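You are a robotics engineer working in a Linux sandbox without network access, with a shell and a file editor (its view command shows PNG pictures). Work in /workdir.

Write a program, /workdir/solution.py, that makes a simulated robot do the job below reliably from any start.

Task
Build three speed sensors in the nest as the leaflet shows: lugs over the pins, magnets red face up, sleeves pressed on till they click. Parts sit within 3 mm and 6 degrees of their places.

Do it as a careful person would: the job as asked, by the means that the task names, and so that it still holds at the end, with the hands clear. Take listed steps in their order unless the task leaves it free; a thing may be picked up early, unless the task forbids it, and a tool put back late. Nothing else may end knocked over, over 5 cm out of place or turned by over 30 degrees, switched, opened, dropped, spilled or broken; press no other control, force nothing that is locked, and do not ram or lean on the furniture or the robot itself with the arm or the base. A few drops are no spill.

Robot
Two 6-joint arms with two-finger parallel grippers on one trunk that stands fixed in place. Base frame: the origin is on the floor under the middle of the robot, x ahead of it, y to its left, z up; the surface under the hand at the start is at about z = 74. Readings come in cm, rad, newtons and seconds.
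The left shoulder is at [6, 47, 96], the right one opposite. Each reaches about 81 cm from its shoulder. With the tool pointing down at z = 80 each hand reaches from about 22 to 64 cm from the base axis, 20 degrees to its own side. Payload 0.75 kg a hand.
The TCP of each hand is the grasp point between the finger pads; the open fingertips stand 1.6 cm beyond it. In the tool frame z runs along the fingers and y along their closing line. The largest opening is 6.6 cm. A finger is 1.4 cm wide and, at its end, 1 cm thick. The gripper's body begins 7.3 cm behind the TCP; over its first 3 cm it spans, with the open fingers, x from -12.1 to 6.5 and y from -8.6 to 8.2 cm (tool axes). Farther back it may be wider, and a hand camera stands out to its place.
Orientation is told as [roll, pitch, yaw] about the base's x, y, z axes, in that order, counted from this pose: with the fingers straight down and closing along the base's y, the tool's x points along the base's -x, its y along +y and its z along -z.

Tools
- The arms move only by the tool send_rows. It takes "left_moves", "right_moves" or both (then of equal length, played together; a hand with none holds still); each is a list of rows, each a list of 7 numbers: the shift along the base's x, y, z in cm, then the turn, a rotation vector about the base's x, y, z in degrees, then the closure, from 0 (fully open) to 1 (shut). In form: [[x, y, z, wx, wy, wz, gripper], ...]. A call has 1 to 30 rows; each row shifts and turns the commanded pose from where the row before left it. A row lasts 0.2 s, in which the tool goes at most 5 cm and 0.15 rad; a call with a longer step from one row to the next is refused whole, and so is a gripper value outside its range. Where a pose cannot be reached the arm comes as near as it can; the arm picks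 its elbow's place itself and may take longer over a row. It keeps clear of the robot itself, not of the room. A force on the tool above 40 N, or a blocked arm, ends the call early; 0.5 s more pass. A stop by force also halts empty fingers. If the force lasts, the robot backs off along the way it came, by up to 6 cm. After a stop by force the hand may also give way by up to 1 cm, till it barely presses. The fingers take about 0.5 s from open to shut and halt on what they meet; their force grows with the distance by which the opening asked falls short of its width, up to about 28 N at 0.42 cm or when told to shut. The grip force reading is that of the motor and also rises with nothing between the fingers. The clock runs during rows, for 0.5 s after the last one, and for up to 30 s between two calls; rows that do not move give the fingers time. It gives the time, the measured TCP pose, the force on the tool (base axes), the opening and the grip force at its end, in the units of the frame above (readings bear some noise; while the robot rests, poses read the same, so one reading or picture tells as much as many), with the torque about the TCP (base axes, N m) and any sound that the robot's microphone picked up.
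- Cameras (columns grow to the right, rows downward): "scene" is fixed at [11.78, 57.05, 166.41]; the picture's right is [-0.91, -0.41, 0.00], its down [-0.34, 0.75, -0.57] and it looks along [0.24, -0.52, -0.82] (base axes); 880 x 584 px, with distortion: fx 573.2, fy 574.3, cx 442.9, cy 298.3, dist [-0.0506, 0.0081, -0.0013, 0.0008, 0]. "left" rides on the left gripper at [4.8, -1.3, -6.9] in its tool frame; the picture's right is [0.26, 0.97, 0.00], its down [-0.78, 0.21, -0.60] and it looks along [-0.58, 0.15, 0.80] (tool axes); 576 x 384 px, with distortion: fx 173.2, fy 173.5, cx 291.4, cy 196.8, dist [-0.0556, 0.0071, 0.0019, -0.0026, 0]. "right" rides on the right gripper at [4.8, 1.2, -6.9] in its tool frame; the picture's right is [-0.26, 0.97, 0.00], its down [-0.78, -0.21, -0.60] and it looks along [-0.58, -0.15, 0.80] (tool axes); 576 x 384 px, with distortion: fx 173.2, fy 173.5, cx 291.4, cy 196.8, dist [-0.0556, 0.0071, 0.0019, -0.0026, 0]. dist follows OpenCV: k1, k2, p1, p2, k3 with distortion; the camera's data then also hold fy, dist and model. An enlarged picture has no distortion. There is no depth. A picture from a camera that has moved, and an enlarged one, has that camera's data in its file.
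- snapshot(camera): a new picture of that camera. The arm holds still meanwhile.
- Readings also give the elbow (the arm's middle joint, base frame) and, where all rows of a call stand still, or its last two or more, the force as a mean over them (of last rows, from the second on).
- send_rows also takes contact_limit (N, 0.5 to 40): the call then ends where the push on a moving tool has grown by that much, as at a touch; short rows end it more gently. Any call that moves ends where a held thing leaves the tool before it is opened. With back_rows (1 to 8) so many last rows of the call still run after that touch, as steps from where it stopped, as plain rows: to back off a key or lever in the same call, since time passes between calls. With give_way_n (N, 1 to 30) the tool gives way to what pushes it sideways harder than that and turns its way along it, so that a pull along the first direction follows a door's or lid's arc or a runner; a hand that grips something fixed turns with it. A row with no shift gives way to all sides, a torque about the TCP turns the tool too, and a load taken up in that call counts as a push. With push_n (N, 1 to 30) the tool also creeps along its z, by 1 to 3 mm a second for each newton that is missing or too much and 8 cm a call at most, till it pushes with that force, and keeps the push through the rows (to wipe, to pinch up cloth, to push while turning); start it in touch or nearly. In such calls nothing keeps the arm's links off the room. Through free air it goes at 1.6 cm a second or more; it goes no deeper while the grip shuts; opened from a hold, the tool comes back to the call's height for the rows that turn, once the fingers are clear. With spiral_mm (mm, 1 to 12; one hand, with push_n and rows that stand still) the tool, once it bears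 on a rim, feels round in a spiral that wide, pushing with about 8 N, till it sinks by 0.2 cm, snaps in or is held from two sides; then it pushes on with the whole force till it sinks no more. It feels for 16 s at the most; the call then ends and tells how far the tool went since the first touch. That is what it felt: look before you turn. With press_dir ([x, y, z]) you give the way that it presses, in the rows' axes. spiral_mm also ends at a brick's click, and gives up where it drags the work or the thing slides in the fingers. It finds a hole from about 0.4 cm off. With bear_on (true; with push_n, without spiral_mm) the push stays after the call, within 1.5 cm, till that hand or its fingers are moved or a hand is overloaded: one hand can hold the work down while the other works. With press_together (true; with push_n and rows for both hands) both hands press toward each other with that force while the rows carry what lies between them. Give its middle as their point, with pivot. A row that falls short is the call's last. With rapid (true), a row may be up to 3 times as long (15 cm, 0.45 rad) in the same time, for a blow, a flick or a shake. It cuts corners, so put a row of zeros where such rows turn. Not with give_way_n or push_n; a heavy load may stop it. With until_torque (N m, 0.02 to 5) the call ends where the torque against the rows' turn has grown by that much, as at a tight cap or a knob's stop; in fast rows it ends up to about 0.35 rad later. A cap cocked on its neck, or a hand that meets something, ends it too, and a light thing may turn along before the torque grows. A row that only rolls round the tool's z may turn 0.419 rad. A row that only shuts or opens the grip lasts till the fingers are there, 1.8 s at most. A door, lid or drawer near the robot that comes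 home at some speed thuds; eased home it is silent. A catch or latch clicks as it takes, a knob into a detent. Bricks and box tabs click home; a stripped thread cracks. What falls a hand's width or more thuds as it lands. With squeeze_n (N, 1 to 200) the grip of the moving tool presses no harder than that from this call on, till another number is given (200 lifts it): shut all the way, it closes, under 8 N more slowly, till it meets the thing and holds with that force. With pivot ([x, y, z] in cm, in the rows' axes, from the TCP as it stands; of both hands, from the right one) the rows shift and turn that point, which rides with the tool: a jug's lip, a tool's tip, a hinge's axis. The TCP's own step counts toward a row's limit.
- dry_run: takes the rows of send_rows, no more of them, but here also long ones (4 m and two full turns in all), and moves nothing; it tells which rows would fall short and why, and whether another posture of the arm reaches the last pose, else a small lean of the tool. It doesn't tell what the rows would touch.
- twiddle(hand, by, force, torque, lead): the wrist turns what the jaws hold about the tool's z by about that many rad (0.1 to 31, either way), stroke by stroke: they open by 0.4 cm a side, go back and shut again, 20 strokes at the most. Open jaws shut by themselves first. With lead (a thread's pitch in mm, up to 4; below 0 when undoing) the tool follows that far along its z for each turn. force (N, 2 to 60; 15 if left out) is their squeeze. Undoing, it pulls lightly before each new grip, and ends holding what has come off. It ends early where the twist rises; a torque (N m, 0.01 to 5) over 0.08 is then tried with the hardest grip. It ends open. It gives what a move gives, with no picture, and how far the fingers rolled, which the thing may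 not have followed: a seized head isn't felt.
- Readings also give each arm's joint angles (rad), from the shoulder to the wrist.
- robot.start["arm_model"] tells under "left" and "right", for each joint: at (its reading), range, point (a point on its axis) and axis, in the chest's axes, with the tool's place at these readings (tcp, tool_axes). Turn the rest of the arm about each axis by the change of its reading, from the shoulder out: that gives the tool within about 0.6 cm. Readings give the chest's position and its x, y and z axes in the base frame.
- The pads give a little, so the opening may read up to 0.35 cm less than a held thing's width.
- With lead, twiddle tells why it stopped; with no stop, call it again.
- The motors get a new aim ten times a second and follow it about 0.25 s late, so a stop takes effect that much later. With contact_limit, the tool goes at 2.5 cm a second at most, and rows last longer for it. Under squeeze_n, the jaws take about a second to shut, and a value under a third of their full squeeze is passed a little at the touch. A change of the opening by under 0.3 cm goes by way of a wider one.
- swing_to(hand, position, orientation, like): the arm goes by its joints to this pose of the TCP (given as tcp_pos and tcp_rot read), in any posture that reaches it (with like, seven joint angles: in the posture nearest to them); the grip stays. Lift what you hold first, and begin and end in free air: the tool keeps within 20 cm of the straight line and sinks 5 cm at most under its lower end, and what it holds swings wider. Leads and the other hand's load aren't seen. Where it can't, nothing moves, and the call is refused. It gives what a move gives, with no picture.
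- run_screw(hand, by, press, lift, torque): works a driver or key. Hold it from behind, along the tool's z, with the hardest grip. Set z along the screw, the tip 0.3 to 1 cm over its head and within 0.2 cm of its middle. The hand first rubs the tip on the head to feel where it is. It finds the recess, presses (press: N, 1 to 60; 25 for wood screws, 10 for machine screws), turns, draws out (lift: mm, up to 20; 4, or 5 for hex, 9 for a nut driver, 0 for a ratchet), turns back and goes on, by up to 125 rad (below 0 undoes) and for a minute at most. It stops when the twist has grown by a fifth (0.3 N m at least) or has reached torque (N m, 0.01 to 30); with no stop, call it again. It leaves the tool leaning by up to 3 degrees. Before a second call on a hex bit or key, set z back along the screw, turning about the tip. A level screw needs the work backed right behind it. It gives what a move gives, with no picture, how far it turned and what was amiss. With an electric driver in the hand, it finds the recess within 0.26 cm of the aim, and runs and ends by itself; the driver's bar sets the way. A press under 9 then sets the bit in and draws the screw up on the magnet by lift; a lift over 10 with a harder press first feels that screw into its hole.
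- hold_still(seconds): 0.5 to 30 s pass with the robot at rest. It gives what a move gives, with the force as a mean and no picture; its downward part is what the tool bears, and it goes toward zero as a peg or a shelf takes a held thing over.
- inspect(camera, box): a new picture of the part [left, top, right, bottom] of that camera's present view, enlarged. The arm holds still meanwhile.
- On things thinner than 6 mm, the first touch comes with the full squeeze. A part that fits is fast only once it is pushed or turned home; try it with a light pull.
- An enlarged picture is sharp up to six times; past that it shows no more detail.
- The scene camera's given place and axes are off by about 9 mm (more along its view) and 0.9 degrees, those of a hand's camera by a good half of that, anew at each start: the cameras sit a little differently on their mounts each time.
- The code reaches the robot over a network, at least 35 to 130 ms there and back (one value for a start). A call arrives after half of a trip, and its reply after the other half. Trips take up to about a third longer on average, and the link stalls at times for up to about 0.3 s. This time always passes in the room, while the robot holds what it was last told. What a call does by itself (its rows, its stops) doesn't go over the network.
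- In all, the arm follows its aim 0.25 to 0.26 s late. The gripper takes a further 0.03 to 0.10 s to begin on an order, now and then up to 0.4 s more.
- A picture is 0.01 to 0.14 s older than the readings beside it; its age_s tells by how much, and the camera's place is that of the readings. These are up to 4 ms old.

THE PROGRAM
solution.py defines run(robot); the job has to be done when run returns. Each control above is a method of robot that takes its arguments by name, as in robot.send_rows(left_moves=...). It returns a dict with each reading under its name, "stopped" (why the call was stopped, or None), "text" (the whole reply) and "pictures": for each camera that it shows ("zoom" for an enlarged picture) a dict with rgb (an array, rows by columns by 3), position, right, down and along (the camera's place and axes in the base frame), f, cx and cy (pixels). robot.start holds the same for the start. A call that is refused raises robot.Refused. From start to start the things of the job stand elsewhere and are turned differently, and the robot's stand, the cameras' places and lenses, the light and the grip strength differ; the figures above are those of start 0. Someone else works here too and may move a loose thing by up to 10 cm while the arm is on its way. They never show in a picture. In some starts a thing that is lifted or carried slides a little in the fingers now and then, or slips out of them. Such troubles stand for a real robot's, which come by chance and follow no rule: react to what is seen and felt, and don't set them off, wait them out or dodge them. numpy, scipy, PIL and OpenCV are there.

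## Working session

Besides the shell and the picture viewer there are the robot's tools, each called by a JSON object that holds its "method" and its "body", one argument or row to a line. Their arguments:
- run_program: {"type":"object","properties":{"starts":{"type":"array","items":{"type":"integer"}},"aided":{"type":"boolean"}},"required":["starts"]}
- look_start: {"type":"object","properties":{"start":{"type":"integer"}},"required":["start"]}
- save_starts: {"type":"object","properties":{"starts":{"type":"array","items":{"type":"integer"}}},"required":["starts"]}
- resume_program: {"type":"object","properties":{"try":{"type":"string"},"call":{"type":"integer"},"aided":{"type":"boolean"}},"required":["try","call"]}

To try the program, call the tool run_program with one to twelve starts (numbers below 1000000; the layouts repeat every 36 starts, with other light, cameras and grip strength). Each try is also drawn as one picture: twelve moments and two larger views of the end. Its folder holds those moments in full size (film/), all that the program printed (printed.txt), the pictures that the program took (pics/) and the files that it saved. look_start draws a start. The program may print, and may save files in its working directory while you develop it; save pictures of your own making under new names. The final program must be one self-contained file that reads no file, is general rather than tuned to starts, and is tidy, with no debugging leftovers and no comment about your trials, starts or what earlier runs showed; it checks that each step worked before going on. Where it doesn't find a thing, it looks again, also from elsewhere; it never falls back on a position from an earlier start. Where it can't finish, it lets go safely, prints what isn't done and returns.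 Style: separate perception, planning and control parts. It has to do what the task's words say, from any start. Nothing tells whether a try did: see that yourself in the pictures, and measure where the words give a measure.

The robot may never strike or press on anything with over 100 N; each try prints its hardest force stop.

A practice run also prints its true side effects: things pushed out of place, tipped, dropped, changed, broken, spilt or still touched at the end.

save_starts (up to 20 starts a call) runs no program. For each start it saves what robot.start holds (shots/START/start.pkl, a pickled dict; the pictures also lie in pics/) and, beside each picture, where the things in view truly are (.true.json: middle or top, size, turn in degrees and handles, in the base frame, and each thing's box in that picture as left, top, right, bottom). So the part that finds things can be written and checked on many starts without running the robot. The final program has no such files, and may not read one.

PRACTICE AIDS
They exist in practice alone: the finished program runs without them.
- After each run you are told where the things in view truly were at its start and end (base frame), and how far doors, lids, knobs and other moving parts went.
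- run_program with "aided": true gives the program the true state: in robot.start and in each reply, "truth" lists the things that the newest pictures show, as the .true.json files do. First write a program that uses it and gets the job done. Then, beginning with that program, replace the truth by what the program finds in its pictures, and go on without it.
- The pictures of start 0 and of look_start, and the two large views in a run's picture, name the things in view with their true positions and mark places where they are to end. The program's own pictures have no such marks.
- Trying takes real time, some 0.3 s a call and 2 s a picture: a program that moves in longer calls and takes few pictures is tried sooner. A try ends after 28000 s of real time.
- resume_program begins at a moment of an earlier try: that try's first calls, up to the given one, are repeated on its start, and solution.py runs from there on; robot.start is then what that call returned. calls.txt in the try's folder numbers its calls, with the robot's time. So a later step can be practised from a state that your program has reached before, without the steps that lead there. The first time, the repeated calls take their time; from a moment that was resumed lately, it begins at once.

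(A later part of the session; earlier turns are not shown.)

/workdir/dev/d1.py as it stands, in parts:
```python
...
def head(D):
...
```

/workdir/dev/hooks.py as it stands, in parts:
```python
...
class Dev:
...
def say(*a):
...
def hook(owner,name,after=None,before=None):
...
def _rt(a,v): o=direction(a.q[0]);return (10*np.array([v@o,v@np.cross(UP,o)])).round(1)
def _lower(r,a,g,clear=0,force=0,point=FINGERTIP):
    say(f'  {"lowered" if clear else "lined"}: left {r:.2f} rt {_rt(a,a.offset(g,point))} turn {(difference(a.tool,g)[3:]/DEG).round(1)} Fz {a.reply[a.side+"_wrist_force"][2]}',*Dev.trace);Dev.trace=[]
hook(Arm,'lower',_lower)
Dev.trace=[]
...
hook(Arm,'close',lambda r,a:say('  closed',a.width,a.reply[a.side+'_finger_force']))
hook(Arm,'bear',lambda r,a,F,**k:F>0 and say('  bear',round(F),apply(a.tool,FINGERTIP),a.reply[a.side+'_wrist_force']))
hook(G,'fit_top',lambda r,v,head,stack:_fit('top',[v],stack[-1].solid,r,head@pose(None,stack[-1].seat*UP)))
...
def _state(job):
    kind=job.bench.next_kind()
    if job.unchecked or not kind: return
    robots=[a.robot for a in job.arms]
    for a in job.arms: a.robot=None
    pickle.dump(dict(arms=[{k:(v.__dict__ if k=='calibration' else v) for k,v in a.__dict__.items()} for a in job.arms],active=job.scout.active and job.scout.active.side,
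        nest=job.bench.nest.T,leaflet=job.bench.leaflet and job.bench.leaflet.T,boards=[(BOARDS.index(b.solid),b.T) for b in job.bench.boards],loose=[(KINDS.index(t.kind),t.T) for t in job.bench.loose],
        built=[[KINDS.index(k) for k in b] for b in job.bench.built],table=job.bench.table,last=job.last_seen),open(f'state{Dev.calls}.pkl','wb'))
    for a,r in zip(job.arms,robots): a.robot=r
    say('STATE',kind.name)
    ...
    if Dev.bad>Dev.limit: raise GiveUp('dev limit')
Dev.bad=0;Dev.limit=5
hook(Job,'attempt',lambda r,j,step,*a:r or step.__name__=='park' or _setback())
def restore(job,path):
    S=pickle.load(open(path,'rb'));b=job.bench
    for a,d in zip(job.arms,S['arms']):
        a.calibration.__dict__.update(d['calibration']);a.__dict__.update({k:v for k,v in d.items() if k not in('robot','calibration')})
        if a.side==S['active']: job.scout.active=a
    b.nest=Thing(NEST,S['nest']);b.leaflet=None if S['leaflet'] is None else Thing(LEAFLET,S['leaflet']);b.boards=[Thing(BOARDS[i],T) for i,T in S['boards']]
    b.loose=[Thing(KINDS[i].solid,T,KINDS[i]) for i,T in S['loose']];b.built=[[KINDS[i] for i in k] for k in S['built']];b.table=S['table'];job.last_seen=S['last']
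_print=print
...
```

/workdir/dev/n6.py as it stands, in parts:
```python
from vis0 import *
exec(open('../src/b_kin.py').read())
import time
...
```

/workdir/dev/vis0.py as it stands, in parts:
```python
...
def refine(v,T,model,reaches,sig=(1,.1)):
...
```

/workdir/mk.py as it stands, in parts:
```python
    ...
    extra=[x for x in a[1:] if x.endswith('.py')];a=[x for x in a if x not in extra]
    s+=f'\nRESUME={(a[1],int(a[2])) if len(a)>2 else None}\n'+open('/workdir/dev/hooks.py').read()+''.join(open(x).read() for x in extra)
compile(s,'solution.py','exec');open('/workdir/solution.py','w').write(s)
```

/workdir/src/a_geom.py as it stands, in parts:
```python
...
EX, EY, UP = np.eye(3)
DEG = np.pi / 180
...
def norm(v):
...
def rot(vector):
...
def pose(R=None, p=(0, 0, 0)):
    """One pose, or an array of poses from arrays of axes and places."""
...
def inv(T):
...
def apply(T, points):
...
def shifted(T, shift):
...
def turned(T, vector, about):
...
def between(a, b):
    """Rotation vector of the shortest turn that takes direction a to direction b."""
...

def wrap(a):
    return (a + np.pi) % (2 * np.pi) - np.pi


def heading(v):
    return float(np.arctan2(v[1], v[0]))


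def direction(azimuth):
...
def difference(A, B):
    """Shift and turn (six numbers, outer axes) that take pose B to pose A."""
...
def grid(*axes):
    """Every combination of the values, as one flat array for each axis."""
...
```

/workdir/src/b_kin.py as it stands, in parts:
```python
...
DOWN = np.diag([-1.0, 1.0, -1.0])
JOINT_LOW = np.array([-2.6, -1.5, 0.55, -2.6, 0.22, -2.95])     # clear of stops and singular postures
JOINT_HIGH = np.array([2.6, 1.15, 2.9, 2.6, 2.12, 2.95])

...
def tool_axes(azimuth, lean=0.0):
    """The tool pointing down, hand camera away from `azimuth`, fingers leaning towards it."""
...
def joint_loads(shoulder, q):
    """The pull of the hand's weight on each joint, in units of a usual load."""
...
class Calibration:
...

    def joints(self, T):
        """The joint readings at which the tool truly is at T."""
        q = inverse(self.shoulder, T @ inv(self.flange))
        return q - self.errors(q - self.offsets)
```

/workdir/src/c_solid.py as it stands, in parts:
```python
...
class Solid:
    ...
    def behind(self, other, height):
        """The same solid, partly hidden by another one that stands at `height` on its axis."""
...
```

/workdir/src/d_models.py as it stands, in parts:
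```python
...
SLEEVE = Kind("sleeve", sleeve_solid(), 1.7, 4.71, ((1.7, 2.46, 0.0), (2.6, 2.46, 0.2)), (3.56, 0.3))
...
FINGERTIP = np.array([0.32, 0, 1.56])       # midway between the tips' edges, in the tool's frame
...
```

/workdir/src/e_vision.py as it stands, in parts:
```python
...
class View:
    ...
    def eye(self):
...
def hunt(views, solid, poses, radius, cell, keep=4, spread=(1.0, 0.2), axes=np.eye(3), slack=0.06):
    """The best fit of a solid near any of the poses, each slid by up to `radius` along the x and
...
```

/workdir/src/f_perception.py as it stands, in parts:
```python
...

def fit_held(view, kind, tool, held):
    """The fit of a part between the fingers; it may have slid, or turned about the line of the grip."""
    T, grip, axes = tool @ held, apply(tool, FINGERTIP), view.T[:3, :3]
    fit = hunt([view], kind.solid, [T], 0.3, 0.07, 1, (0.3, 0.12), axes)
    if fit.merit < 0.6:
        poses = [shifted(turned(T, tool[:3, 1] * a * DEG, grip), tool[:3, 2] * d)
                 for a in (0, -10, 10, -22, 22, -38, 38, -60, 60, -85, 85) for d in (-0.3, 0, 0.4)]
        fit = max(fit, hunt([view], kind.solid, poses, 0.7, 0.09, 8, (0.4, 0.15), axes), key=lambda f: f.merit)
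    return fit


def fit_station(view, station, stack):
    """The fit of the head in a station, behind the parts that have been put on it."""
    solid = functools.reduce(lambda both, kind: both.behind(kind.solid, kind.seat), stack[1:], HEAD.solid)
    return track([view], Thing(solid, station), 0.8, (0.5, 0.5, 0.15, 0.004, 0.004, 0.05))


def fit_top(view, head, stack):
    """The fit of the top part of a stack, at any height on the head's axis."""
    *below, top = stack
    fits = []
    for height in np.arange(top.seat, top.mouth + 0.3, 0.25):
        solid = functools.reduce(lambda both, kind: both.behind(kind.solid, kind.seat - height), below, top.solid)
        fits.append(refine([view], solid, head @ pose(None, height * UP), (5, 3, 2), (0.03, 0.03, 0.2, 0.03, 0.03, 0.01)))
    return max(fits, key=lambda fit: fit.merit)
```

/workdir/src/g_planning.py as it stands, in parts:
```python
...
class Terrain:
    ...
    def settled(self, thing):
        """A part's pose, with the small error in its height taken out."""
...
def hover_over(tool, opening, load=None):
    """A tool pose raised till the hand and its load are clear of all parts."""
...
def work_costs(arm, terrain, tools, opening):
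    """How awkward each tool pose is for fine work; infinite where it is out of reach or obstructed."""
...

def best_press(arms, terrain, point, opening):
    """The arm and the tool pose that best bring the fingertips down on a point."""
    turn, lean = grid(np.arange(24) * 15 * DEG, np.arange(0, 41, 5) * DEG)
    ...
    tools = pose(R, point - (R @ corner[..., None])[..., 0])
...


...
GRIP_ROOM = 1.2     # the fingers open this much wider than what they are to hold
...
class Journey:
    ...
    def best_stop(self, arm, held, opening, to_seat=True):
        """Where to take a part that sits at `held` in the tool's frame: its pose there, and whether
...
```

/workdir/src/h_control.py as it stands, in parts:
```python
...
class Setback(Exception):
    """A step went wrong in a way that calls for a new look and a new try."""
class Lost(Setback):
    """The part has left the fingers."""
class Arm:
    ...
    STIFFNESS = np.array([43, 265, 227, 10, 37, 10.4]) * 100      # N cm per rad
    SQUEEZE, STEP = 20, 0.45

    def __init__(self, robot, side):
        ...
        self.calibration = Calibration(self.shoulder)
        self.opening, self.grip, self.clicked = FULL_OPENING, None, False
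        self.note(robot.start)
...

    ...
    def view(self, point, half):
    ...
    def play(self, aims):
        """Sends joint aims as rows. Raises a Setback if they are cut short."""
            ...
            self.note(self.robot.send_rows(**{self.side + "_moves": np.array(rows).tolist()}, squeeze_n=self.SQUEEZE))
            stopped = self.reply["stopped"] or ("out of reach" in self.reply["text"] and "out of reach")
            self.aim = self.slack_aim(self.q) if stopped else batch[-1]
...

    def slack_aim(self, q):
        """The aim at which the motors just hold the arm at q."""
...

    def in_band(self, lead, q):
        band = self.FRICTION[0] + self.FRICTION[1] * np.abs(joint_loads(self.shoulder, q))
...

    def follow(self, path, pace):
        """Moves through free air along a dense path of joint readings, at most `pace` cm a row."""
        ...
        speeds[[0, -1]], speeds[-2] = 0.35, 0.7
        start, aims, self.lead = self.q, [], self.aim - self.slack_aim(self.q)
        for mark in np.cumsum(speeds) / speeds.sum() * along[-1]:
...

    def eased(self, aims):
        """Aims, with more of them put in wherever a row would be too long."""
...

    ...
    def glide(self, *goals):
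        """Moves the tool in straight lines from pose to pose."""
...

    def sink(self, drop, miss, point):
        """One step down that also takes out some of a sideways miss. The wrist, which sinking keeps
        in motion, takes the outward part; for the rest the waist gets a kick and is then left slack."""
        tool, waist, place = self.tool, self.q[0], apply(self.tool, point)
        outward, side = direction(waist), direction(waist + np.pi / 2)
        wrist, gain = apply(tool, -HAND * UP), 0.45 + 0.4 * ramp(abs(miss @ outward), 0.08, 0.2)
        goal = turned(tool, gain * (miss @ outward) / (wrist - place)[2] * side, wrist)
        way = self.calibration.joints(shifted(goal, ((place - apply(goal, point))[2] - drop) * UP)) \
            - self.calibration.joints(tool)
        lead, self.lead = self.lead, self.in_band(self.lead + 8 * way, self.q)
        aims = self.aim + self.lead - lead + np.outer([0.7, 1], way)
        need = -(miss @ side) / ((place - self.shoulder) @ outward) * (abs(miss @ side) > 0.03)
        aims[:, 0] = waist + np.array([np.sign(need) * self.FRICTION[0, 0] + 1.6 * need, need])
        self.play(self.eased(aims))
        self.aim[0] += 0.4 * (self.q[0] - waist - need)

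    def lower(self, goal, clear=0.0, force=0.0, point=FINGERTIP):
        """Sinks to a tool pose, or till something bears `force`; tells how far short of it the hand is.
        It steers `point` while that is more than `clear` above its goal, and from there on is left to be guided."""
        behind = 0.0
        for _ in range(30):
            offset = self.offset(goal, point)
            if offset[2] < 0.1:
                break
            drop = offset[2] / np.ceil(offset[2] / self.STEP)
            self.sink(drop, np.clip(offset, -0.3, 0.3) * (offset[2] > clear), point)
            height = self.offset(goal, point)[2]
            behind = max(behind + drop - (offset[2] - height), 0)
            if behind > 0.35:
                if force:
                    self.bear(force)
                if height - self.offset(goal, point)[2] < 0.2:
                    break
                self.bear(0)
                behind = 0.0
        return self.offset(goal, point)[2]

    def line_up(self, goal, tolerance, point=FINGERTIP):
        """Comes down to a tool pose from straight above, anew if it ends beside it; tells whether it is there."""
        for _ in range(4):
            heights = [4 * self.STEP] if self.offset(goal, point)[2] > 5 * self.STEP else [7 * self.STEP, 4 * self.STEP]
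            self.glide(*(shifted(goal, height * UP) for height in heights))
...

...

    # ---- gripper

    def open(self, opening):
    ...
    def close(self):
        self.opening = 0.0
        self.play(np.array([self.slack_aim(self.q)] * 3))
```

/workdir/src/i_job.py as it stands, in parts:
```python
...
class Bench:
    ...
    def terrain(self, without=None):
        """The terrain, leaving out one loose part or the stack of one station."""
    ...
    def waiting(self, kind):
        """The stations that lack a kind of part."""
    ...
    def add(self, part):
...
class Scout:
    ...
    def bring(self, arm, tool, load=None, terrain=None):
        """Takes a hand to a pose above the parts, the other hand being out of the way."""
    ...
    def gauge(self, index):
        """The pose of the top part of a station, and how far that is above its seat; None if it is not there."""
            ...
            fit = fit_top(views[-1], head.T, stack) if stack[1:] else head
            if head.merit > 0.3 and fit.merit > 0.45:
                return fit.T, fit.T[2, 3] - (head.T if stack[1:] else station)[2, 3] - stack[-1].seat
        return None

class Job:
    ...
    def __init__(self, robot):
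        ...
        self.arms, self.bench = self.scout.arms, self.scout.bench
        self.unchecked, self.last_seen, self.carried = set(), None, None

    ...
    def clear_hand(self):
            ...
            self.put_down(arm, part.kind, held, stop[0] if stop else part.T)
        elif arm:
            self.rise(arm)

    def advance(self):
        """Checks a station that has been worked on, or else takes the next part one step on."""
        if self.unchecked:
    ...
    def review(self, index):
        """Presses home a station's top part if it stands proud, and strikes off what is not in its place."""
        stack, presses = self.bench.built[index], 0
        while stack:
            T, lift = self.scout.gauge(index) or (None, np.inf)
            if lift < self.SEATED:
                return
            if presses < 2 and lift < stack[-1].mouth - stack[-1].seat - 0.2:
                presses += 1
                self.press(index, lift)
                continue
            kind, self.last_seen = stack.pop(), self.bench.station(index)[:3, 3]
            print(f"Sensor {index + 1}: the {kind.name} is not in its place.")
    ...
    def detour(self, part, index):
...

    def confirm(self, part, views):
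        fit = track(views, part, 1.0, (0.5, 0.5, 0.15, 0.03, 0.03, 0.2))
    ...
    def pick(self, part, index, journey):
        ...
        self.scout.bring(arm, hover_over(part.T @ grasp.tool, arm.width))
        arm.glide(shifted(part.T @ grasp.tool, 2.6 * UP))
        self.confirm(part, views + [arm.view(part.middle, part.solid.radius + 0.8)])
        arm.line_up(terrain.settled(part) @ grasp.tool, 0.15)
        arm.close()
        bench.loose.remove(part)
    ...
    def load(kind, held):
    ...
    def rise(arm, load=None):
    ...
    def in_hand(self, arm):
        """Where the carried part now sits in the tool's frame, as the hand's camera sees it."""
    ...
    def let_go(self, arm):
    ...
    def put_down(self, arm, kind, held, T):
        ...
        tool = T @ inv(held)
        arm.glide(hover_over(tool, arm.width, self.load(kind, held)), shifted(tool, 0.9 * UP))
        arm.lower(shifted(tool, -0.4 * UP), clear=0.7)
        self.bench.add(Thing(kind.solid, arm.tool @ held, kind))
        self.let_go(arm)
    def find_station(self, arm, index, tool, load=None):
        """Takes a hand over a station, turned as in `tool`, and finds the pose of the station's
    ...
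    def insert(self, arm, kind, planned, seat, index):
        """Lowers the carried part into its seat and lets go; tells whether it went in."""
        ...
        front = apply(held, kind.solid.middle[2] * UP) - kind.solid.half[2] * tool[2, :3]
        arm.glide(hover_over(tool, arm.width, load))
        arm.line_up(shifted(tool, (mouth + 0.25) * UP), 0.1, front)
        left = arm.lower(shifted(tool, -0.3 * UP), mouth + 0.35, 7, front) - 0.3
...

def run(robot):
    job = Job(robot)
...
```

```bash
cd /workdir && export OMP_NUM_THREADS=1 && cp -r src dev/src_018 && python3 - <<'E'
def sub(p,a,b):
    s=open(p).read();assert s.count(a)==1,(p,a,s.count(a));open(p,'w').write(s.replace(a,b))
def cut(p,a,b,new):
    s=open(p).read();i=s.index(a);j=s.index(b,i) if b else len(s);open(p,'w').write(s[:i]+new+s[j:])
cut('src/a_geom.py','def wrap','def heading','')
sub('src/b_kin.py','''JOINT_LOW = np.array([-2.6, -1.5, 0.55, -2.6, 0.22, -2.95])''','''JOINT_LOW = np.array([-2.6, -1.5, 0.55, -2.6, 0.22, -2.85])''')
sub('src/b_kin.py','2.12, 2.95])','2.12, 2.85])')
sub('src/b_kin.py','''    def joints(self, T):''','''    def slopes(self, q, point):
        """How a point in the tool's frame shifts, and how the tool turns, with each joint (columns)."""
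        poses = self.tool(q + 1e-4 * np.eye(7, 6, -1)) @ pose(None, point)
        return difference(poses[1:], poses[0]).T / 1e-4

    def joints(self, T):''')
H='src/h_control.py'
sub(H,'''    SQUEEZE, STEP = 20, 0.45''','''    SQUEEZE, STEP = 25, 0.45''')
sub(H,'self.opening, self.grip, self.clicked =','self.opening, self.grip, self.snapped =')
cut(H,'''            stopped = self.reply''','''    def slack_aim''','''            stopped, text = self.reply["stopped"], self.reply["text"]
            self.aim = self.q if stopped else self.slack_aim(self.q) if "out of reach" in text else batch[-1]
            self.snapped |= "snap" in text or "click" in text
            if self.grip is not None and (self.width < 0.25 or "left the tool" in text):
                self.grip = None
                raise Lost("the part has slipped out of the fingers")
            if stopped or "out of reach" in text:
                raise Setback(f"the {self.side} arm was stopped: {stopped or 'out of reach'}")

''')
cut(H,'''    def in_band''','''    def follow''','')
cut(H,'''        start, aims, self.lead''','''    def eased''','''        start, aims, lead = self.q, [], self.aim - self.slack_aim(self.q)
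        for mark in np.cumsum(speeds) / speeds.sum() * along[-1]:
            q = np.array([np.interp(mark, along, column) for column in path.T])
            band = self.FRICTION[0] + self.FRICTION[1] * np.abs(joint_loads(self.shoulder, q))
            lead = np.clip(lead + 8 * (q - start), -band, band)
            aims, start = aims + [self.slack_aim(q) + lead], q
        self.play(self.eased(aims + aims[-1:]))
        self.aim = self.aim + 0.5 * np.clip(self.q - path[-1], -0.04, 0.04)
        self.lead = self.aim - self.q

''')
cut(H,'''    def sink''','''    # ---- gripper''','''    def sink(self, drop, miss, point):
        """One step down that also takes out some of a sideways miss. The elbow rests, and no joint
        turns back through its dead band but the waist, which gets a kick and is then left slack."""
        waist, outward = self.q[0], direction(self.q[0])
        turns = np.linalg.pinv(self.calibration.slopes(self.q, point) * [1, 1, 0, 1, 1, 1])[:, :3]
        plain = turns @ (-drop * UP)
        way = plain - turns @ (miss * [1, 1, 0] - 0.45 * (miss @ outward) * outward)
        need = way[0] * (abs(way[0]) > 0.0006)
        aims = self.aim + np.outer([0.7, 1], way * (way * plain > 0))
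        aims[:, 0] = waist + np.array([np.sign(need) * self.FRICTION[0, 0] + 1.6 * need, need])
        self.play(self.eased(aims))
        self.aim[0] += 0.4 * (self.q[0] - waist - need)

    def lower(self, goal, point=FINGERTIP, clear=0.0, patience=1.0):
        """Sinks to a tool pose, or till it lags by `patience`; tells how far short of it the hand is.
        It steers `point` while that is more than `clear` above its goal, and then leaves it to be guided."""
        lag, offset = 0.0, self.offset(goal, point)
        for _ in range(30):
            if offset[2] < 0.1 or lag > patience:
                break
            drop = offset[2] / np.ceil(offset[2] / min(self.STEP, patience))
            self.sink(drop, np.clip(offset, -0.3, 0.3) * (offset[2] > clear), point)
            height, offset = offset[2], self.offset(goal, point)
            lag = max(lag + drop - (height - offset[2]), 0)
            if lag < 0.08:
                self.lead = self.aim - self.q
        return offset[2]

    def line_up(self, goal, tolerance, point=FINGERTIP):
        """Comes down to a tool pose from straight above, anew if it ends beside it; tells how far off it is."""
        for _ in range(4):
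            top = max(self.offset(goal, point)[2], 8 * self.STEP)
            self.glide(shifted(goal, top * UP), shifted(goal, 4 * self.STEP * UP))
            short = self.lower(goal, point)
            miss = norm(self.offset(goal, point)[:2]) if short < 0.3 else short
            if miss < tolerance:
                break
        return miss

    def bear(self, force, twist=0.0):
        """Lets the fingertips push straight down with a force (N), and work to and fro about the vertical."""
        slopes = self.calibration.slopes(self.q, FINGERTIP)
        aim = self.q + self.lead - force * slopes[2] / self.STIFFNESS
        aims = list(np.linspace(self.aim, aim, int(np.abs(aim - self.aim).max() / 0.015) + 2)[1:])
        if twist:
            aims += list(aim + np.outer((1, 0, -1, 0) * 2, twist * np.linalg.pinv(slopes, 1e-3)[:, 5]))
        self.play(self.eased(aims))

    def ease_in(self, goal, mouth, point):
        """Lowers a held part, whose guide begins `mouth` above its goal, wiggling it under a light
        push wherever it catches; tells how far short of the goal the hand is."""
        for _ in range(4):
            short = self.lower(shifted(goal, -0.15 * UP), point, mouth + 0.2, 0.33) - 0.15
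            if short < 0.1:
                break
            self.bear(3.5, 4 * DEG)
            if self.offset(goal, point)[2] > short - 0.15:
                break
        return self.offset(goal, point)[2]

    def push_till_snap(self, limit):
        """Pushes down harder and harder, till there is a snap or the force (N) is at its limit."""
        for force in np.arange(4, limit + 1, 4):
            if not self.snapped:
                self.bear(force)

''')
sub(H,'self.play(np.array([self.slack_aim(self.q)] * 3))','self.play(np.array([self.aim] * 3))')

P='src/f_perception.py'
cut(P,'def fit_held','def fit_station','''def fit_held(view, kind, tool, held):
    """The fit of a part between the fingers; it may have slid, or turned about the line of the grip."""
    T, grip, axes = tool @ held, apply(tool, FINGERTIP), view.T[:3, :3]
    fit = hunt([view], kind.solid, [T], 0.3, 0.07, 1, (0.3, 0.05), axes)
    if fit.merit < 0.58:
        poses = [shifted(turned(T, tool[:3, 1] * a * DEG, grip), tool[:3, 2] * d)
                 for a in (0, -10, 10, -22, 22, -38, 38, -60, 60, -85, 85) for d in (-0.3, 0, 0.4)]
        moved = hunt([view], kind.solid, poses, 0.7, 0.09, 8, (0.4, 0.15), axes)
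        fit = moved if moved.merit > fit.merit + 0.05 else fit
    if kind.round:
        fit.T = pose(rot(between(T[:3, 2], fit.T[:3, 2])) @ T[:3, :3], fit.T[:3, 3])
    return fit


''')
cut(P,'def fit_top',None,'''def fit_top(view, head, stack):
    """The fit of the top part of a stack, at any height on the head's axis, or else cocked on it."""
    *below, top = stack

    def hidden(height):
        return functools.reduce(lambda both, kind: both.behind(kind.solid, kind.seat - height), below, top.solid)

    fits = [refine([view], hidden(z), head @ pose(None, z * UP), (5, 3, 2), (0.03, 0.03, 0.2, 0.03, 0.03, 0.01))
            for z in np.arange(top.seat, top.mouth + 0.3, 0.25)]
    best = max(fits, key=lambda fit: fit.merit)
    if best.merit < 0.55:
        height = top.mouth - 0.35
        poses = [head @ pose(rot(tilt * DEG * direction(way)), height * UP)
                 for tilt in (10, 20, 32) for way in np.arange(0, 360, 30) * DEG]
        cocked = hunt([view], hidden(height), poses, 0.7, 0.1, 6, (0.4, 0.15), view.T[:3, :3])
        best = cocked if cocked.merit > best.merit + 0.1 else best
    return best
''')
G='src/g_planning.py'
cut(G,'def best_press','SPINS =','''def best_press(arms, terrain, point, opening, axis):
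    """The arm and the tool pose that best bring the fingertips down on the face of a part,
    one of them on its high side if its axis is tilted."""
    turn, lean = grid(np.arange(24) * 15 * DEG, np.arange(0, 41, 5) * DEG)
    R, corner = tool_axes(turn, lean), FINGERTIP + 0.5 * np.minimum(lean / 0.1, 1)[:, None] * EX
    tools = pose(R, point - (R @ corner[..., None])[..., 0])
    awry = np.abs(R[:, :, 1] @ np.cross(axis, UP))
    costs = np.array([work_costs(arm, terrain, tools, opening) + 2 * lean + 30 * awry for arm in arms])
    side, best = np.unravel_index(costs.argmin(), costs.shape)
    return arms[side], tools[best]


''')
J='src/i_job.py'
sub(J,'''            if head.merit > 0.3 and fit.merit > 0.45:
                return fit.T, fit.T[2, 3] - (head.T if stack[1:] else station)[2, 3] - stack[-1].seat
''','''            if head.merit > 0.3 and fit.merit > 0.42:
                return fit.T, fit.T[2, 3] - (head.T if stack[1:] else station)[2, 3] - stack[-1].seat
''')
sub(J,'''        self.unchecked, self.last_seen, self.carried = set(), None, None''','''        self.unchecked, self.snapped, self.last_seen, self.carried = set(), set(), None, None''')
sub(J,'''        elif arm:
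            self.rise(arm)
''','''        elif arm:
            if not arm.opening:
                arm.open(arm.width + GRIP_ROOM)
            self.rise(arm)
''')
cut(J,'''        stack, presses = self.bench.built[index], 0''','''            kind, self.last_seen = stack.pop()''','''        stack, presses = self.bench.built[index], 0
        while stack:
            T, lift = self.scout.gauge(index) or (None, np.inf)
            if lift < self.SEATED and (stack[-1] is not SLEEVE or index in self.snapped or presses):
                return
            if presses < 2 and lift < stack[-1].mouth - stack[-1].seat - 0.4:
                presses += 1
                self.press(index, lift, T[:3, 2])
                continue
''')
cut(J,'''            for _ in range(4):
                opening''','''    def confirm''','''            for aside in (0, 0, 1, 2, 3):
                opening = arm.grip + GRIP_ROOM
                stop = journey.best_stop(arm, held, opening) or self.detour(part, index).best_stop(arm, held, opening)
                T, is_seat = stop or (part.T, False)
                if not is_seat:
                    return self.put_down(arm, part.kind, held, T)
                T = shifted(T, 0.08 * bool(aside) * direction(aside * 120 * DEG))
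                if self.insert(arm, part.kind, held, T, index):
                    return
                held = self.carried[2]
            self.unchecked.add(index)
            raise Setback(f"the {part.kind.name} does not go in")
        except Lost:
            self.last_seen = self.scout.active.tool[:3, 3]
            near = norm((self.last_seen - self.bench.station(index)[:3, 3])[:2]) < 3.5
            if near and index in self.bench.waiting(part.kind):
                self.enter(part.kind, index)
            raise

    def enter(self, kind, index):
        """Notes that a part may now be in its seat."""
        self.bench.built[index].append(kind)
        self.unchecked.add(index)

''')
sub(J,'''        arm.glide(shifted(part.T @ grasp.tool, 2.6 * UP))''','''        arm.glide(shifted(part.T @ grasp.tool, 3.4 * UP))''')
sub(J,'''        arm.line_up(terrain.settled(part) @ grasp.tool, 0.15)
''','''        if arm.line_up(terrain.settled(part) @ grasp.tool, 0.15) > 0.35:
            raise Setback(f"the fingers do not get to the {part.kind.name}")
''')
sub(J,'''        arm.glide(hover_over(tool, arm.width, self.load(kind, held)), shifted(tool, 0.9 * UP))
        arm.lower(shifted(tool, -0.4 * UP), clear=0.7)
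''','''        arm.line_up(shifted(tool, 0.35 * UP), 0.5)
        arm.lower(shifted(tool, -0.4 * UP), clear=0.6, patience=0.4)
''')
cut(J,'''        arm.glide(hover_over(tool, arm.width, load))
        arm.line_up''','''def run(robot)''','''        if arm.line_up(shifted(tool, (mouth + 0.25) * UP), 0.1, front) > 0.25:
            return False
        arm.snapped = False
        lift = arm.ease_in(tool, mouth, front)
        if lift > self.SEATED:
            lift = (arm.tool @ self.in_hand(arm) @ inv(station @ on_station))[2, 3]
            lift = (apply(arm.tool @ self.carried[2], kind.solid.middle) - apply(tool @ held, kind.solid.middle))[2]
        if lift > (mouth - 0.5 if kind.round else 0.3) and abs(arm.width - arm.grip) < 0.4:
            self.rise(arm, load)
            return False
        self.enter(kind, index)
        if kind is SLEEVE:
            self.snap(arm, index, 8)
        self.let_go(arm)
        return True

    def snap(self, arm, index, force):
        arm.push_till_snap(force)
        if arm.snapped:
            self.snapped.add(index)

    def press(self, index, lift, axis):
        """Pushes the top part of a station home with the fingertips."""
        bench = self.bench
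        kind, station = bench.built[index][-1], bench.station(index)
        height, opening = kind.face
        point = apply(station, (kind.seat + height) * UP)
        arm, tool = best_press(self.arms, bench.terrain(index), point, opening, axis)
        self.scout.bring(arm, hover_over(tool, arm.width))
        arm.open(opening)
        tool = self.find_station(arm, index, tool) @ inv(station) @ tool
        arm.line_up(shifted(tool, (lift + 0.5) * UP), 0.15)
        arm.snapped = False
        arm.ease_in(tool, lift + 0.2, FINGERTIP)
        if kind is SLEEVE:
            self.snap(arm, index, 24)
        self.rise(arm)


''')
sub(J,'''            lift = (arm.tool @ self.in_hand(arm) @ inv(station @ on_station))[2, 3]
            lift = (apply(arm.tool @ self.carried[2], kind.solid.middle) - apply(tool @ held, kind.solid.middle))[2]
''','''            now = self.in_hand(arm)
            lift = apply(arm.tool @ now - tool @ held, kind.solid.middle)[2]
''')
K='dev/hooks.py'
cut(K,'def _lower','hook(Arm,\'lower\'','''def _lower(r,a,g,point=FINGERTIP,clear=0,patience=1):
    say(f'  {"lowered" if clear else "lined"}: left {r:.2f} rt {_rt(a,a.offset(g,point))} turn {(difference(a.tool,g)[3:]/DEG).round(1)} Fz {a.reply[a.side+"_wrist_force"][2]}',*Dev.trace);Dev.trace=[]
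''')
sub(K,"lambda r,a,F,**k:F>0","lambda r,a,F,*x,**k:F>0")
sub(K,"last=job.last_seen)","last=job.last_seen,snapped=job.snapped)")
sub(K,"job.last_seen=S['last']","job.last_seen=S['last'];job.snapped=S.get('snapped',set())")
sub(K,"Dev.limit=5","Dev.limit=8")
E
./mk.py dev && python3 dev/lint.py; cat dev/mock.py | head -50
```

```text
undefined set()
unused []
long [939, 1781, 2050, 2067, 2068, 2070, 2072, 2075, 2082, 2086, 2091, 2096, 2098, 2104, 2105, 2106, 2118, 2120, 2121, 2132]
exec(open('/workdir/dev/core.py').read())
rng=np.random.default_rng(0)
class Mock:
    class Refused(Exception): pass
    def __init__(s):
        s.start=pickle.load(open('/workdir/shots/0/start.pkl','rb'));s.q={};s.c={};s.n=0
        for h in SH:
            s.q[h]=inverse(SH[h],pose(Rotation.from_euler('xyz',s.start[h+'_tcp_rot']).as_matrix()@DOWN,s.start[h+'_tcp_pos']));s.c[h]=shifted(forward(SH[h],s.q[h]-Arm.SAG*joint_loads(SH[h],s.q[h])),rng.normal(0,.2,3))
        s.k=rng.normal(1,.12,6)
    def send_rows(s,squeeze_n,**kw):
        s.n+=1;r=dict(s.start,stopped=None,text='');(k,rows),=kw.items();h=k[:-6]
        for row in rows:
            assert norm(row[:3])<5 and norm(row[3:6])*DEG<.15
            s.c[h]=nudged(s.c[h],np.r_[row[:3],np.array(row[3:6])*DEG]);a=inverse(SH[h],nudged(s.c[h],rng.normal(0,1,6)*[.03,.03,.04,.001,.001,.001]));L=joint_loads(SH[h],s.q[h])
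            d=(Arm.FRICTION[0]+Arm.FRICTION[1]*abs(L))*s.k;a=a+Arm.SAG*L;s.q[h]=np.clip(s.q[h],a-d,a+d)
        T=forward(SH[h],s.q[h]);r[h+'_tcp_pos']=T[:3,3];r[h+'_tcp_rot']=Rotation.from_matrix(T[:3,:3]@DOWN).as_euler('xyz');return r
if __name__=='__main__':
    m=Mock();arm=Arm(m,'right');ter=Terrain([]);E=[]
    T=forward(SH['right'],arm.q);print(difference(forward(SH['right'],arm.aim),T)[:3],rotvec(T[:3,:3].T@forward(SH['right'],arm.aim)[:3,:3])*1e3)
    while len(E)<40:
        goal=pose(tool_axes(rng.uniform(-3,3),rng.uniform(-10,30)*DEG),[rng.uniform(30,50),rng.uniform(-30,8),rng.uniform(76,83)])
        if joint_room(inverse(arm.shoulder,goal))<0.05 or joint_room(inverse(arm.shoulder,shifted(goal,7*UP)))<0: continue
        arm.travel(route(arm,ter,shifted(goal,6*UP)));arm.glide(shifted(goal,5*UP));n=m.n;ok=arm.line_up(goal,.1);e=arm.offset(goal,FINGERTIP);n=m.n-n
        l=arm.lower(shifted(goal,-.9*UP),.95,7);o=direction(arm.q[0]);f=arm.offset(goal,FINGERTIP);E.append([ok,n,l,e@o,e@np.cross(UP,o),f@o,f@np.cross(UP,o),norm(difference(arm.tool,goal)[3:])/DEG]);arm.bear(5,.05);arm.bear(0);arm.glide(shifted(goal,6*UP))
    E=np.array(E,float);print(E.mean(0),E.std(0))
```

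```bash
cd /workdir && ls && wc -l src/* solution.py && cat mk.py && cat lg
```

```text
dev
lg
mk.py
mont.py
pics
runs
shots
solution.py
src
start0
   105 src/a_geom.py
    94 src/b_kin.py
   114 src/c_solid.py
   175 src/d_models.py
   240 src/e_vision.py
   277 src/f_perception.py
   282 src/g_planning.py
   212 src/h_control.py
   531 src/i_job.py
  2135 solution.py
  4165 total
#!/usr/bin/env python3
"""mk.py final | dev [try call] [extra.py]"""
import glob,sys
s=''.join(open(f).read() for f in sorted(glob.glob('/workdir/src/*.py')))
a=sys.argv[1:]
if a[0]!='final':
    extra=[x for x in a[1:] if x.endswith('.py')];a=[x for x in a if x not in extra]
    s+=f'\nRESUME={(a[1],int(a[2])) if len(a)>2 else None}\n'+open('/workdir/dev/hooks.py').read()+''.join(open(x).read() for x in extra)
compile(s,'solution.py','exec');open('/workdir/solution.py','w').write(s)
#!/bin/bash
# lg run from to : compact log by call numbers
awk -v a=$2 -v b=$3 '{n=substr($1,2)+0; if(n>=a&&n<=b)print}' runs/$1/log.txt | grep -v "${4:-recheck\|STATE}" | sed 's/  */ /g;s/\[ /[/g;s/ \]/]/g;s/^\[\([0-9]*\) [0-9]*s\]/\1/' | cut -c1-${5:-200}
```

```bash
cd /workdir && cat src/h_control.py
```

```text
# ======================================================================================
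# CONTROL: one arm with its gripper and its camera
# ======================================================================================

class Setback(Exception):
    """A step went wrong in a way that calls for a new look and a new try."""


class Lost(Setback):
    """The part has left the fingers."""


class Arm:
    """An arm, steered by its joints. Each joint sags below its aim and follows it only beyond a
    dead band, so the aim is kept that far in the lead. The robot takes only changes of the aim;
    where the aim itself lies is learnt from where the arm comes to rest."""
    FRICTION = np.array([[3, 6, 4.5, 3, 4, 4], [0, 8.8, 4.5, 1, 1, 0]]) / 1000     # unloaded, and per load
    SAG = np.array([0, 15, 6, 8.5, 6, 5]) / 1000
    STIFFNESS = np.array([43, 265, 227, 10, 37, 10.4]) * 100      # N cm per rad
    SQUEEZE, STEP = 25, 0.45

    def __init__(self, robot, side):
        self.robot, self.side, self.shoulder = robot, side, SHOULDERS[side]
        self.calibration = Calibration(self.shoulder)
        self.opening, self.grip, self.snapped = FULL_OPENING, None, False
        self.note(robot.start)
        self.aim, self.lead = self.slack_aim(self.q), np.zeros(6)
        self.lens = {key: value for key, value in robot.start["pictures"][side].items() if key != "rgb"}
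        self.frame = np.array(robot.start["pictures"][side]["rgb"].shape[1::-1])
        self.mount = self.stated_mount = inv(forward(self.shoulder, self.q)) @ self.stated_pose(self.lens)
        self.gains = np.ones(3, np.float32)

    def note(self, reply):
        axes = Rotation.from_euler("xyz", reply[self.side + "_tcp_rot"]).as_matrix() @ DOWN
        self.q = inverse(self.shoulder, pose(axes, reply[self.side + "_tcp_pos"]))
        self.width, self.reply = reply[self.side + "_width"], reply

    @property
    def tool(self):
        return self.calibration.tool(self.q)

    # ---- camera

    @staticmethod
    def stated_pose(picture):
        u, _, v = np.linalg.svd(np.array([picture[axis] for axis in ("right", "down", "along")]).T)
        return pose(u @ v, picture["position"])

    def enlarge(self, point, half):
        """An enlarged picture that shows `half` cm above and below a point in the tool's frame."""
        local = apply(inv(self.mount), point)
        slopes = local[:2] / max(local[2], 1)
        centre = slopes * (1 + self.lens["dist"][0] * min(slopes @ slopes, 3)) * self.lens["f"]
        size = np.clip(half / norm(local) * self.lens["f"] / self.frame[1], 1 / 12, 0.49) * self.frame
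        centre = np.clip(centre + [self.lens["cx"], self.lens["cy"]], size, self.frame - size)
        box = [float(edge) for edge in (*(centre - size), *(centre + size))]
        picture = self.robot.inspect(camera=self.side, box=box)["pictures"]["zoom"]
        self.q = inverse(self.shoulder, self.stated_pose(picture) @ inv(self.stated_mount))
        return dict(picture, rgb=picture["rgb"] * self.gains)

    def view(self, point, half):
        picture = self.enlarge(apply(inv(self.tool), point), half)
        view = View(picture, self.tool @ self.mount, finger_hulls(self.width, self.mount), point)
        view.q = self.q
        return view

    # ---- motion

    def play(self, aims):
        """Sends joint aims as rows. Raises a Setback if they are cut short."""
        for first in range(0, len(aims), 30):
            batch = np.vstack([self.aim, aims[first:first + 30]])
            poses = forward(self.shoulder, batch)
            rows = [[*step[:3], *step[3:] / DEG, 1 - self.opening / FULL_OPENING]
                    for step in difference(poses[1:], poses[:-1])]
            self.note(self.robot.send_rows(**{self.side + "_moves": np.array(rows).tolist()}, squeeze_n=self.SQUEEZE))
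            stopped, text = self.reply["stopped"], self.reply["text"]
            self.aim = self.q if stopped else self.slack_aim(self.q) if "out of reach" in text else batch[-1]
            self.snapped |= "snap" in text or "click" in text
            if self.grip is not None and (self.width < 0.25 or "left the tool" in text):
                self.grip = None
                raise Lost("the part has slipped out of the fingers")
            if stopped or "out of reach" in text:
                raise Setback(f"the {self.side} arm was stopped: {stopped or 'out of reach'}")

    def slack_aim(self, q):
        """The aim at which the motors just hold the arm at q."""
        return q - self.SAG * joint_loads(self.shoulder, q)

    def follow(self, path, pace):
        """Moves through free air along a dense path of joint readings, at most `pace` cm a row."""
        poses = forward(self.shoulder, path)
        steps = difference(poses[1:], poses[:-1])
        lengths = np.maximum(np.linalg.norm(steps[:, :3], axis=1), 36 * np.linalg.norm(steps[:, 3:], axis=1))
        along = np.r_[0, np.cumsum(lengths + 1e-9)]
        speeds = np.ones(int(along[-1] / pace) + 3)
        speeds[[0, -1]], speeds[-2] = 0.35, 0.7
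        start, aims, lead = self.q, [], self.aim - self.slack_aim(self.q)
        for mark in np.cumsum(speeds) / speeds.sum() * along[-1]:
            q = np.array([np.interp(mark, along, column) for column in path.T])
            band = self.FRICTION[0] + self.FRICTION[1] * np.abs(joint_loads(self.shoulder, q))
            lead = np.clip(lead + 8 * (q - start), -band, band)
            aims, start = aims + [self.slack_aim(q) + lead], q
        self.play(self.eased(aims + aims[-1:]))
        self.aim = self.aim + 0.5 * np.clip(self.q - path[-1], -0.04, 0.04)
        self.lead = self.aim - self.q

    def eased(self, aims):
        """Aims, with more of them put in wherever a row would be too long."""
        rows = [self.aim]
        for aim in aims:
            step = difference(*forward(self.shoulder, np.array([aim, rows[-1]])))
            rows += list(np.linspace(rows[-1], aim, int(max(norm(step[:3]) / 4.2, norm(step[3:]) / 0.125)) + 2)[1:])
        return np.array(rows[1:])

    def travel(self, path):
        """Follows a planned route of true joint angles."""
        readings = path - self.calibration.errors(path - self.calibration.offsets)
        goal = self.calibration.joints(forward(self.shoulder, path[-1]))
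        share = np.linspace(0, 1, len(path))[:, None]
        readings += (1 - share) * (self.q - readings[0]) + share * (goal - readings[-1])
        self.follow(readings, 3.0 if self.grip is None else 2.2)

    def glide(self, *goals):
        """Moves the tool in straight lines from pose to pose."""
        poses = np.array([nudged(start, share * difference(goal, start))
                          for start, goal in zip((self.tool, *goals), goals) for share in np.linspace(0, 1, 12)[1:]])
        self.follow(np.vstack([self.q, self.calibration.joints(poses)]), 1.2)

    def offset(self, goal, point):
        """The place of a point that rides with the tool, counted from where it is in a tool pose."""
        return apply(self.tool, point) - apply(goal, point)

    def sink(self, drop, miss, point):
        """One step down that also takes out some of a sideways miss. The elbow rests, and no joint
        turns back through its dead band but the waist, which gets a kick and is then left slack."""
        waist, outward = self.q[0], direction(self.q[0])
        turns = np.linalg.pinv(self.calibration.slopes(self.q, point) * [1, 1, 0, 1, 1, 1])[:, :3]
        plain = turns @ (-drop * UP)
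        way = plain - turns @ (miss * [1, 1, 0] - 0.45 * (miss @ outward) * outward)
        need = way[0] * (abs(way[0]) > 0.0006)
        aims = self.aim + np.outer([0.7, 1], way * (way * plain > 0))
        aims[:, 0] = waist + np.array([np.sign(need) * self.FRICTION[0, 0] + 1.6 * need, need])
        self.play(self.eased(aims))
        self.aim[0] += 0.4 * (self.q[0] - waist - need)

    def lower(self, goal, point=FINGERTIP, clear=0.0, patience=1.0):
        """Sinks to a tool pose, or till it lags by `patience`; tells how far short of it the hand is.
        It steers `point` while that is more than `clear` above its goal, and then leaves it to be guided."""
        lag, offset = 0.0, self.offset(goal, point)
        for _ in range(30):
            if offset[2] < 0.1 or lag > patience:
                break
            drop = offset[2] / np.ceil(offset[2] / min(self.STEP, patience))
            self.sink(drop, np.clip(offset, -0.3, 0.3) * (offset[2] > clear), point)
            height, offset = offset[2], self.offset(goal, point)
            lag = max(lag + drop - (height - offset[2]), 0)
            if lag < 0.08:
                self.lead = self.aim - self.q
        return offset[2]

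    def line_up(self, goal, tolerance, point=FINGERTIP):
        """Comes down to a tool pose from straight above, anew if it ends beside it; tells how far off it is."""
        for _ in range(4):
            top = max(self.offset(goal, point)[2], 8 * self.STEP)
            self.glide(shifted(goal, top * UP), shifted(goal, 4 * self.STEP * UP))
            short = self.lower(goal, point)
            miss = norm(self.offset(goal, point)[:2]) if short < 0.3 else short
            if miss < tolerance:
                break
        return miss

    def bear(self, force, twist=0.0):
        """Lets the fingertips push straight down with a force (N), and work to and fro about the vertical."""
        slopes = self.calibration.slopes(self.q, FINGERTIP)
        aim = self.q + self.lead - force * slopes[2] / self.STIFFNESS
        aims = list(np.linspace(self.aim, aim, int(np.abs(aim - self.aim).max() / 0.015) + 2)[1:])
        if twist:
            aims += list(aim + np.outer((1, 0, -1, 0) * 2, twist * np.linalg.pinv(slopes, 1e-3)[:, 5]))
        self.play(self.eased(aims))

    def ease_in(self, goal, mouth, point):
        """Lowers a held part, whose guide begins `mouth` above its goal, wiggling it under a light
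        push wherever it catches; tells how far short of the goal the hand is."""
        for _ in range(4):
            short = self.lower(shifted(goal, -0.15 * UP), point, mouth + 0.2, 0.33) - 0.15
            if short < 0.1:
                break
            self.bear(3.5, 4 * DEG)
            if self.offset(goal, point)[2] > short - 0.15:
                break
        return self.offset(goal, point)[2]

    def push_till_snap(self, limit):
        """Pushes down harder and harder, till there is a snap or the force (N) is at its limit."""
        for force in np.arange(4, limit + 1, 4):
            if not self.snapped:
                self.bear(force)

    # ---- gripper

    def open(self, opening):
        self.grip = None
        if abs(opening - self.opening) > 0.05:
            self.opening = min(opening, FULL_OPENING)
            self.play(np.array([self.aim] * 2))

    def close(self):
        self.opening = 0.0
        self.play(np.array([self.aim] * 3))
```

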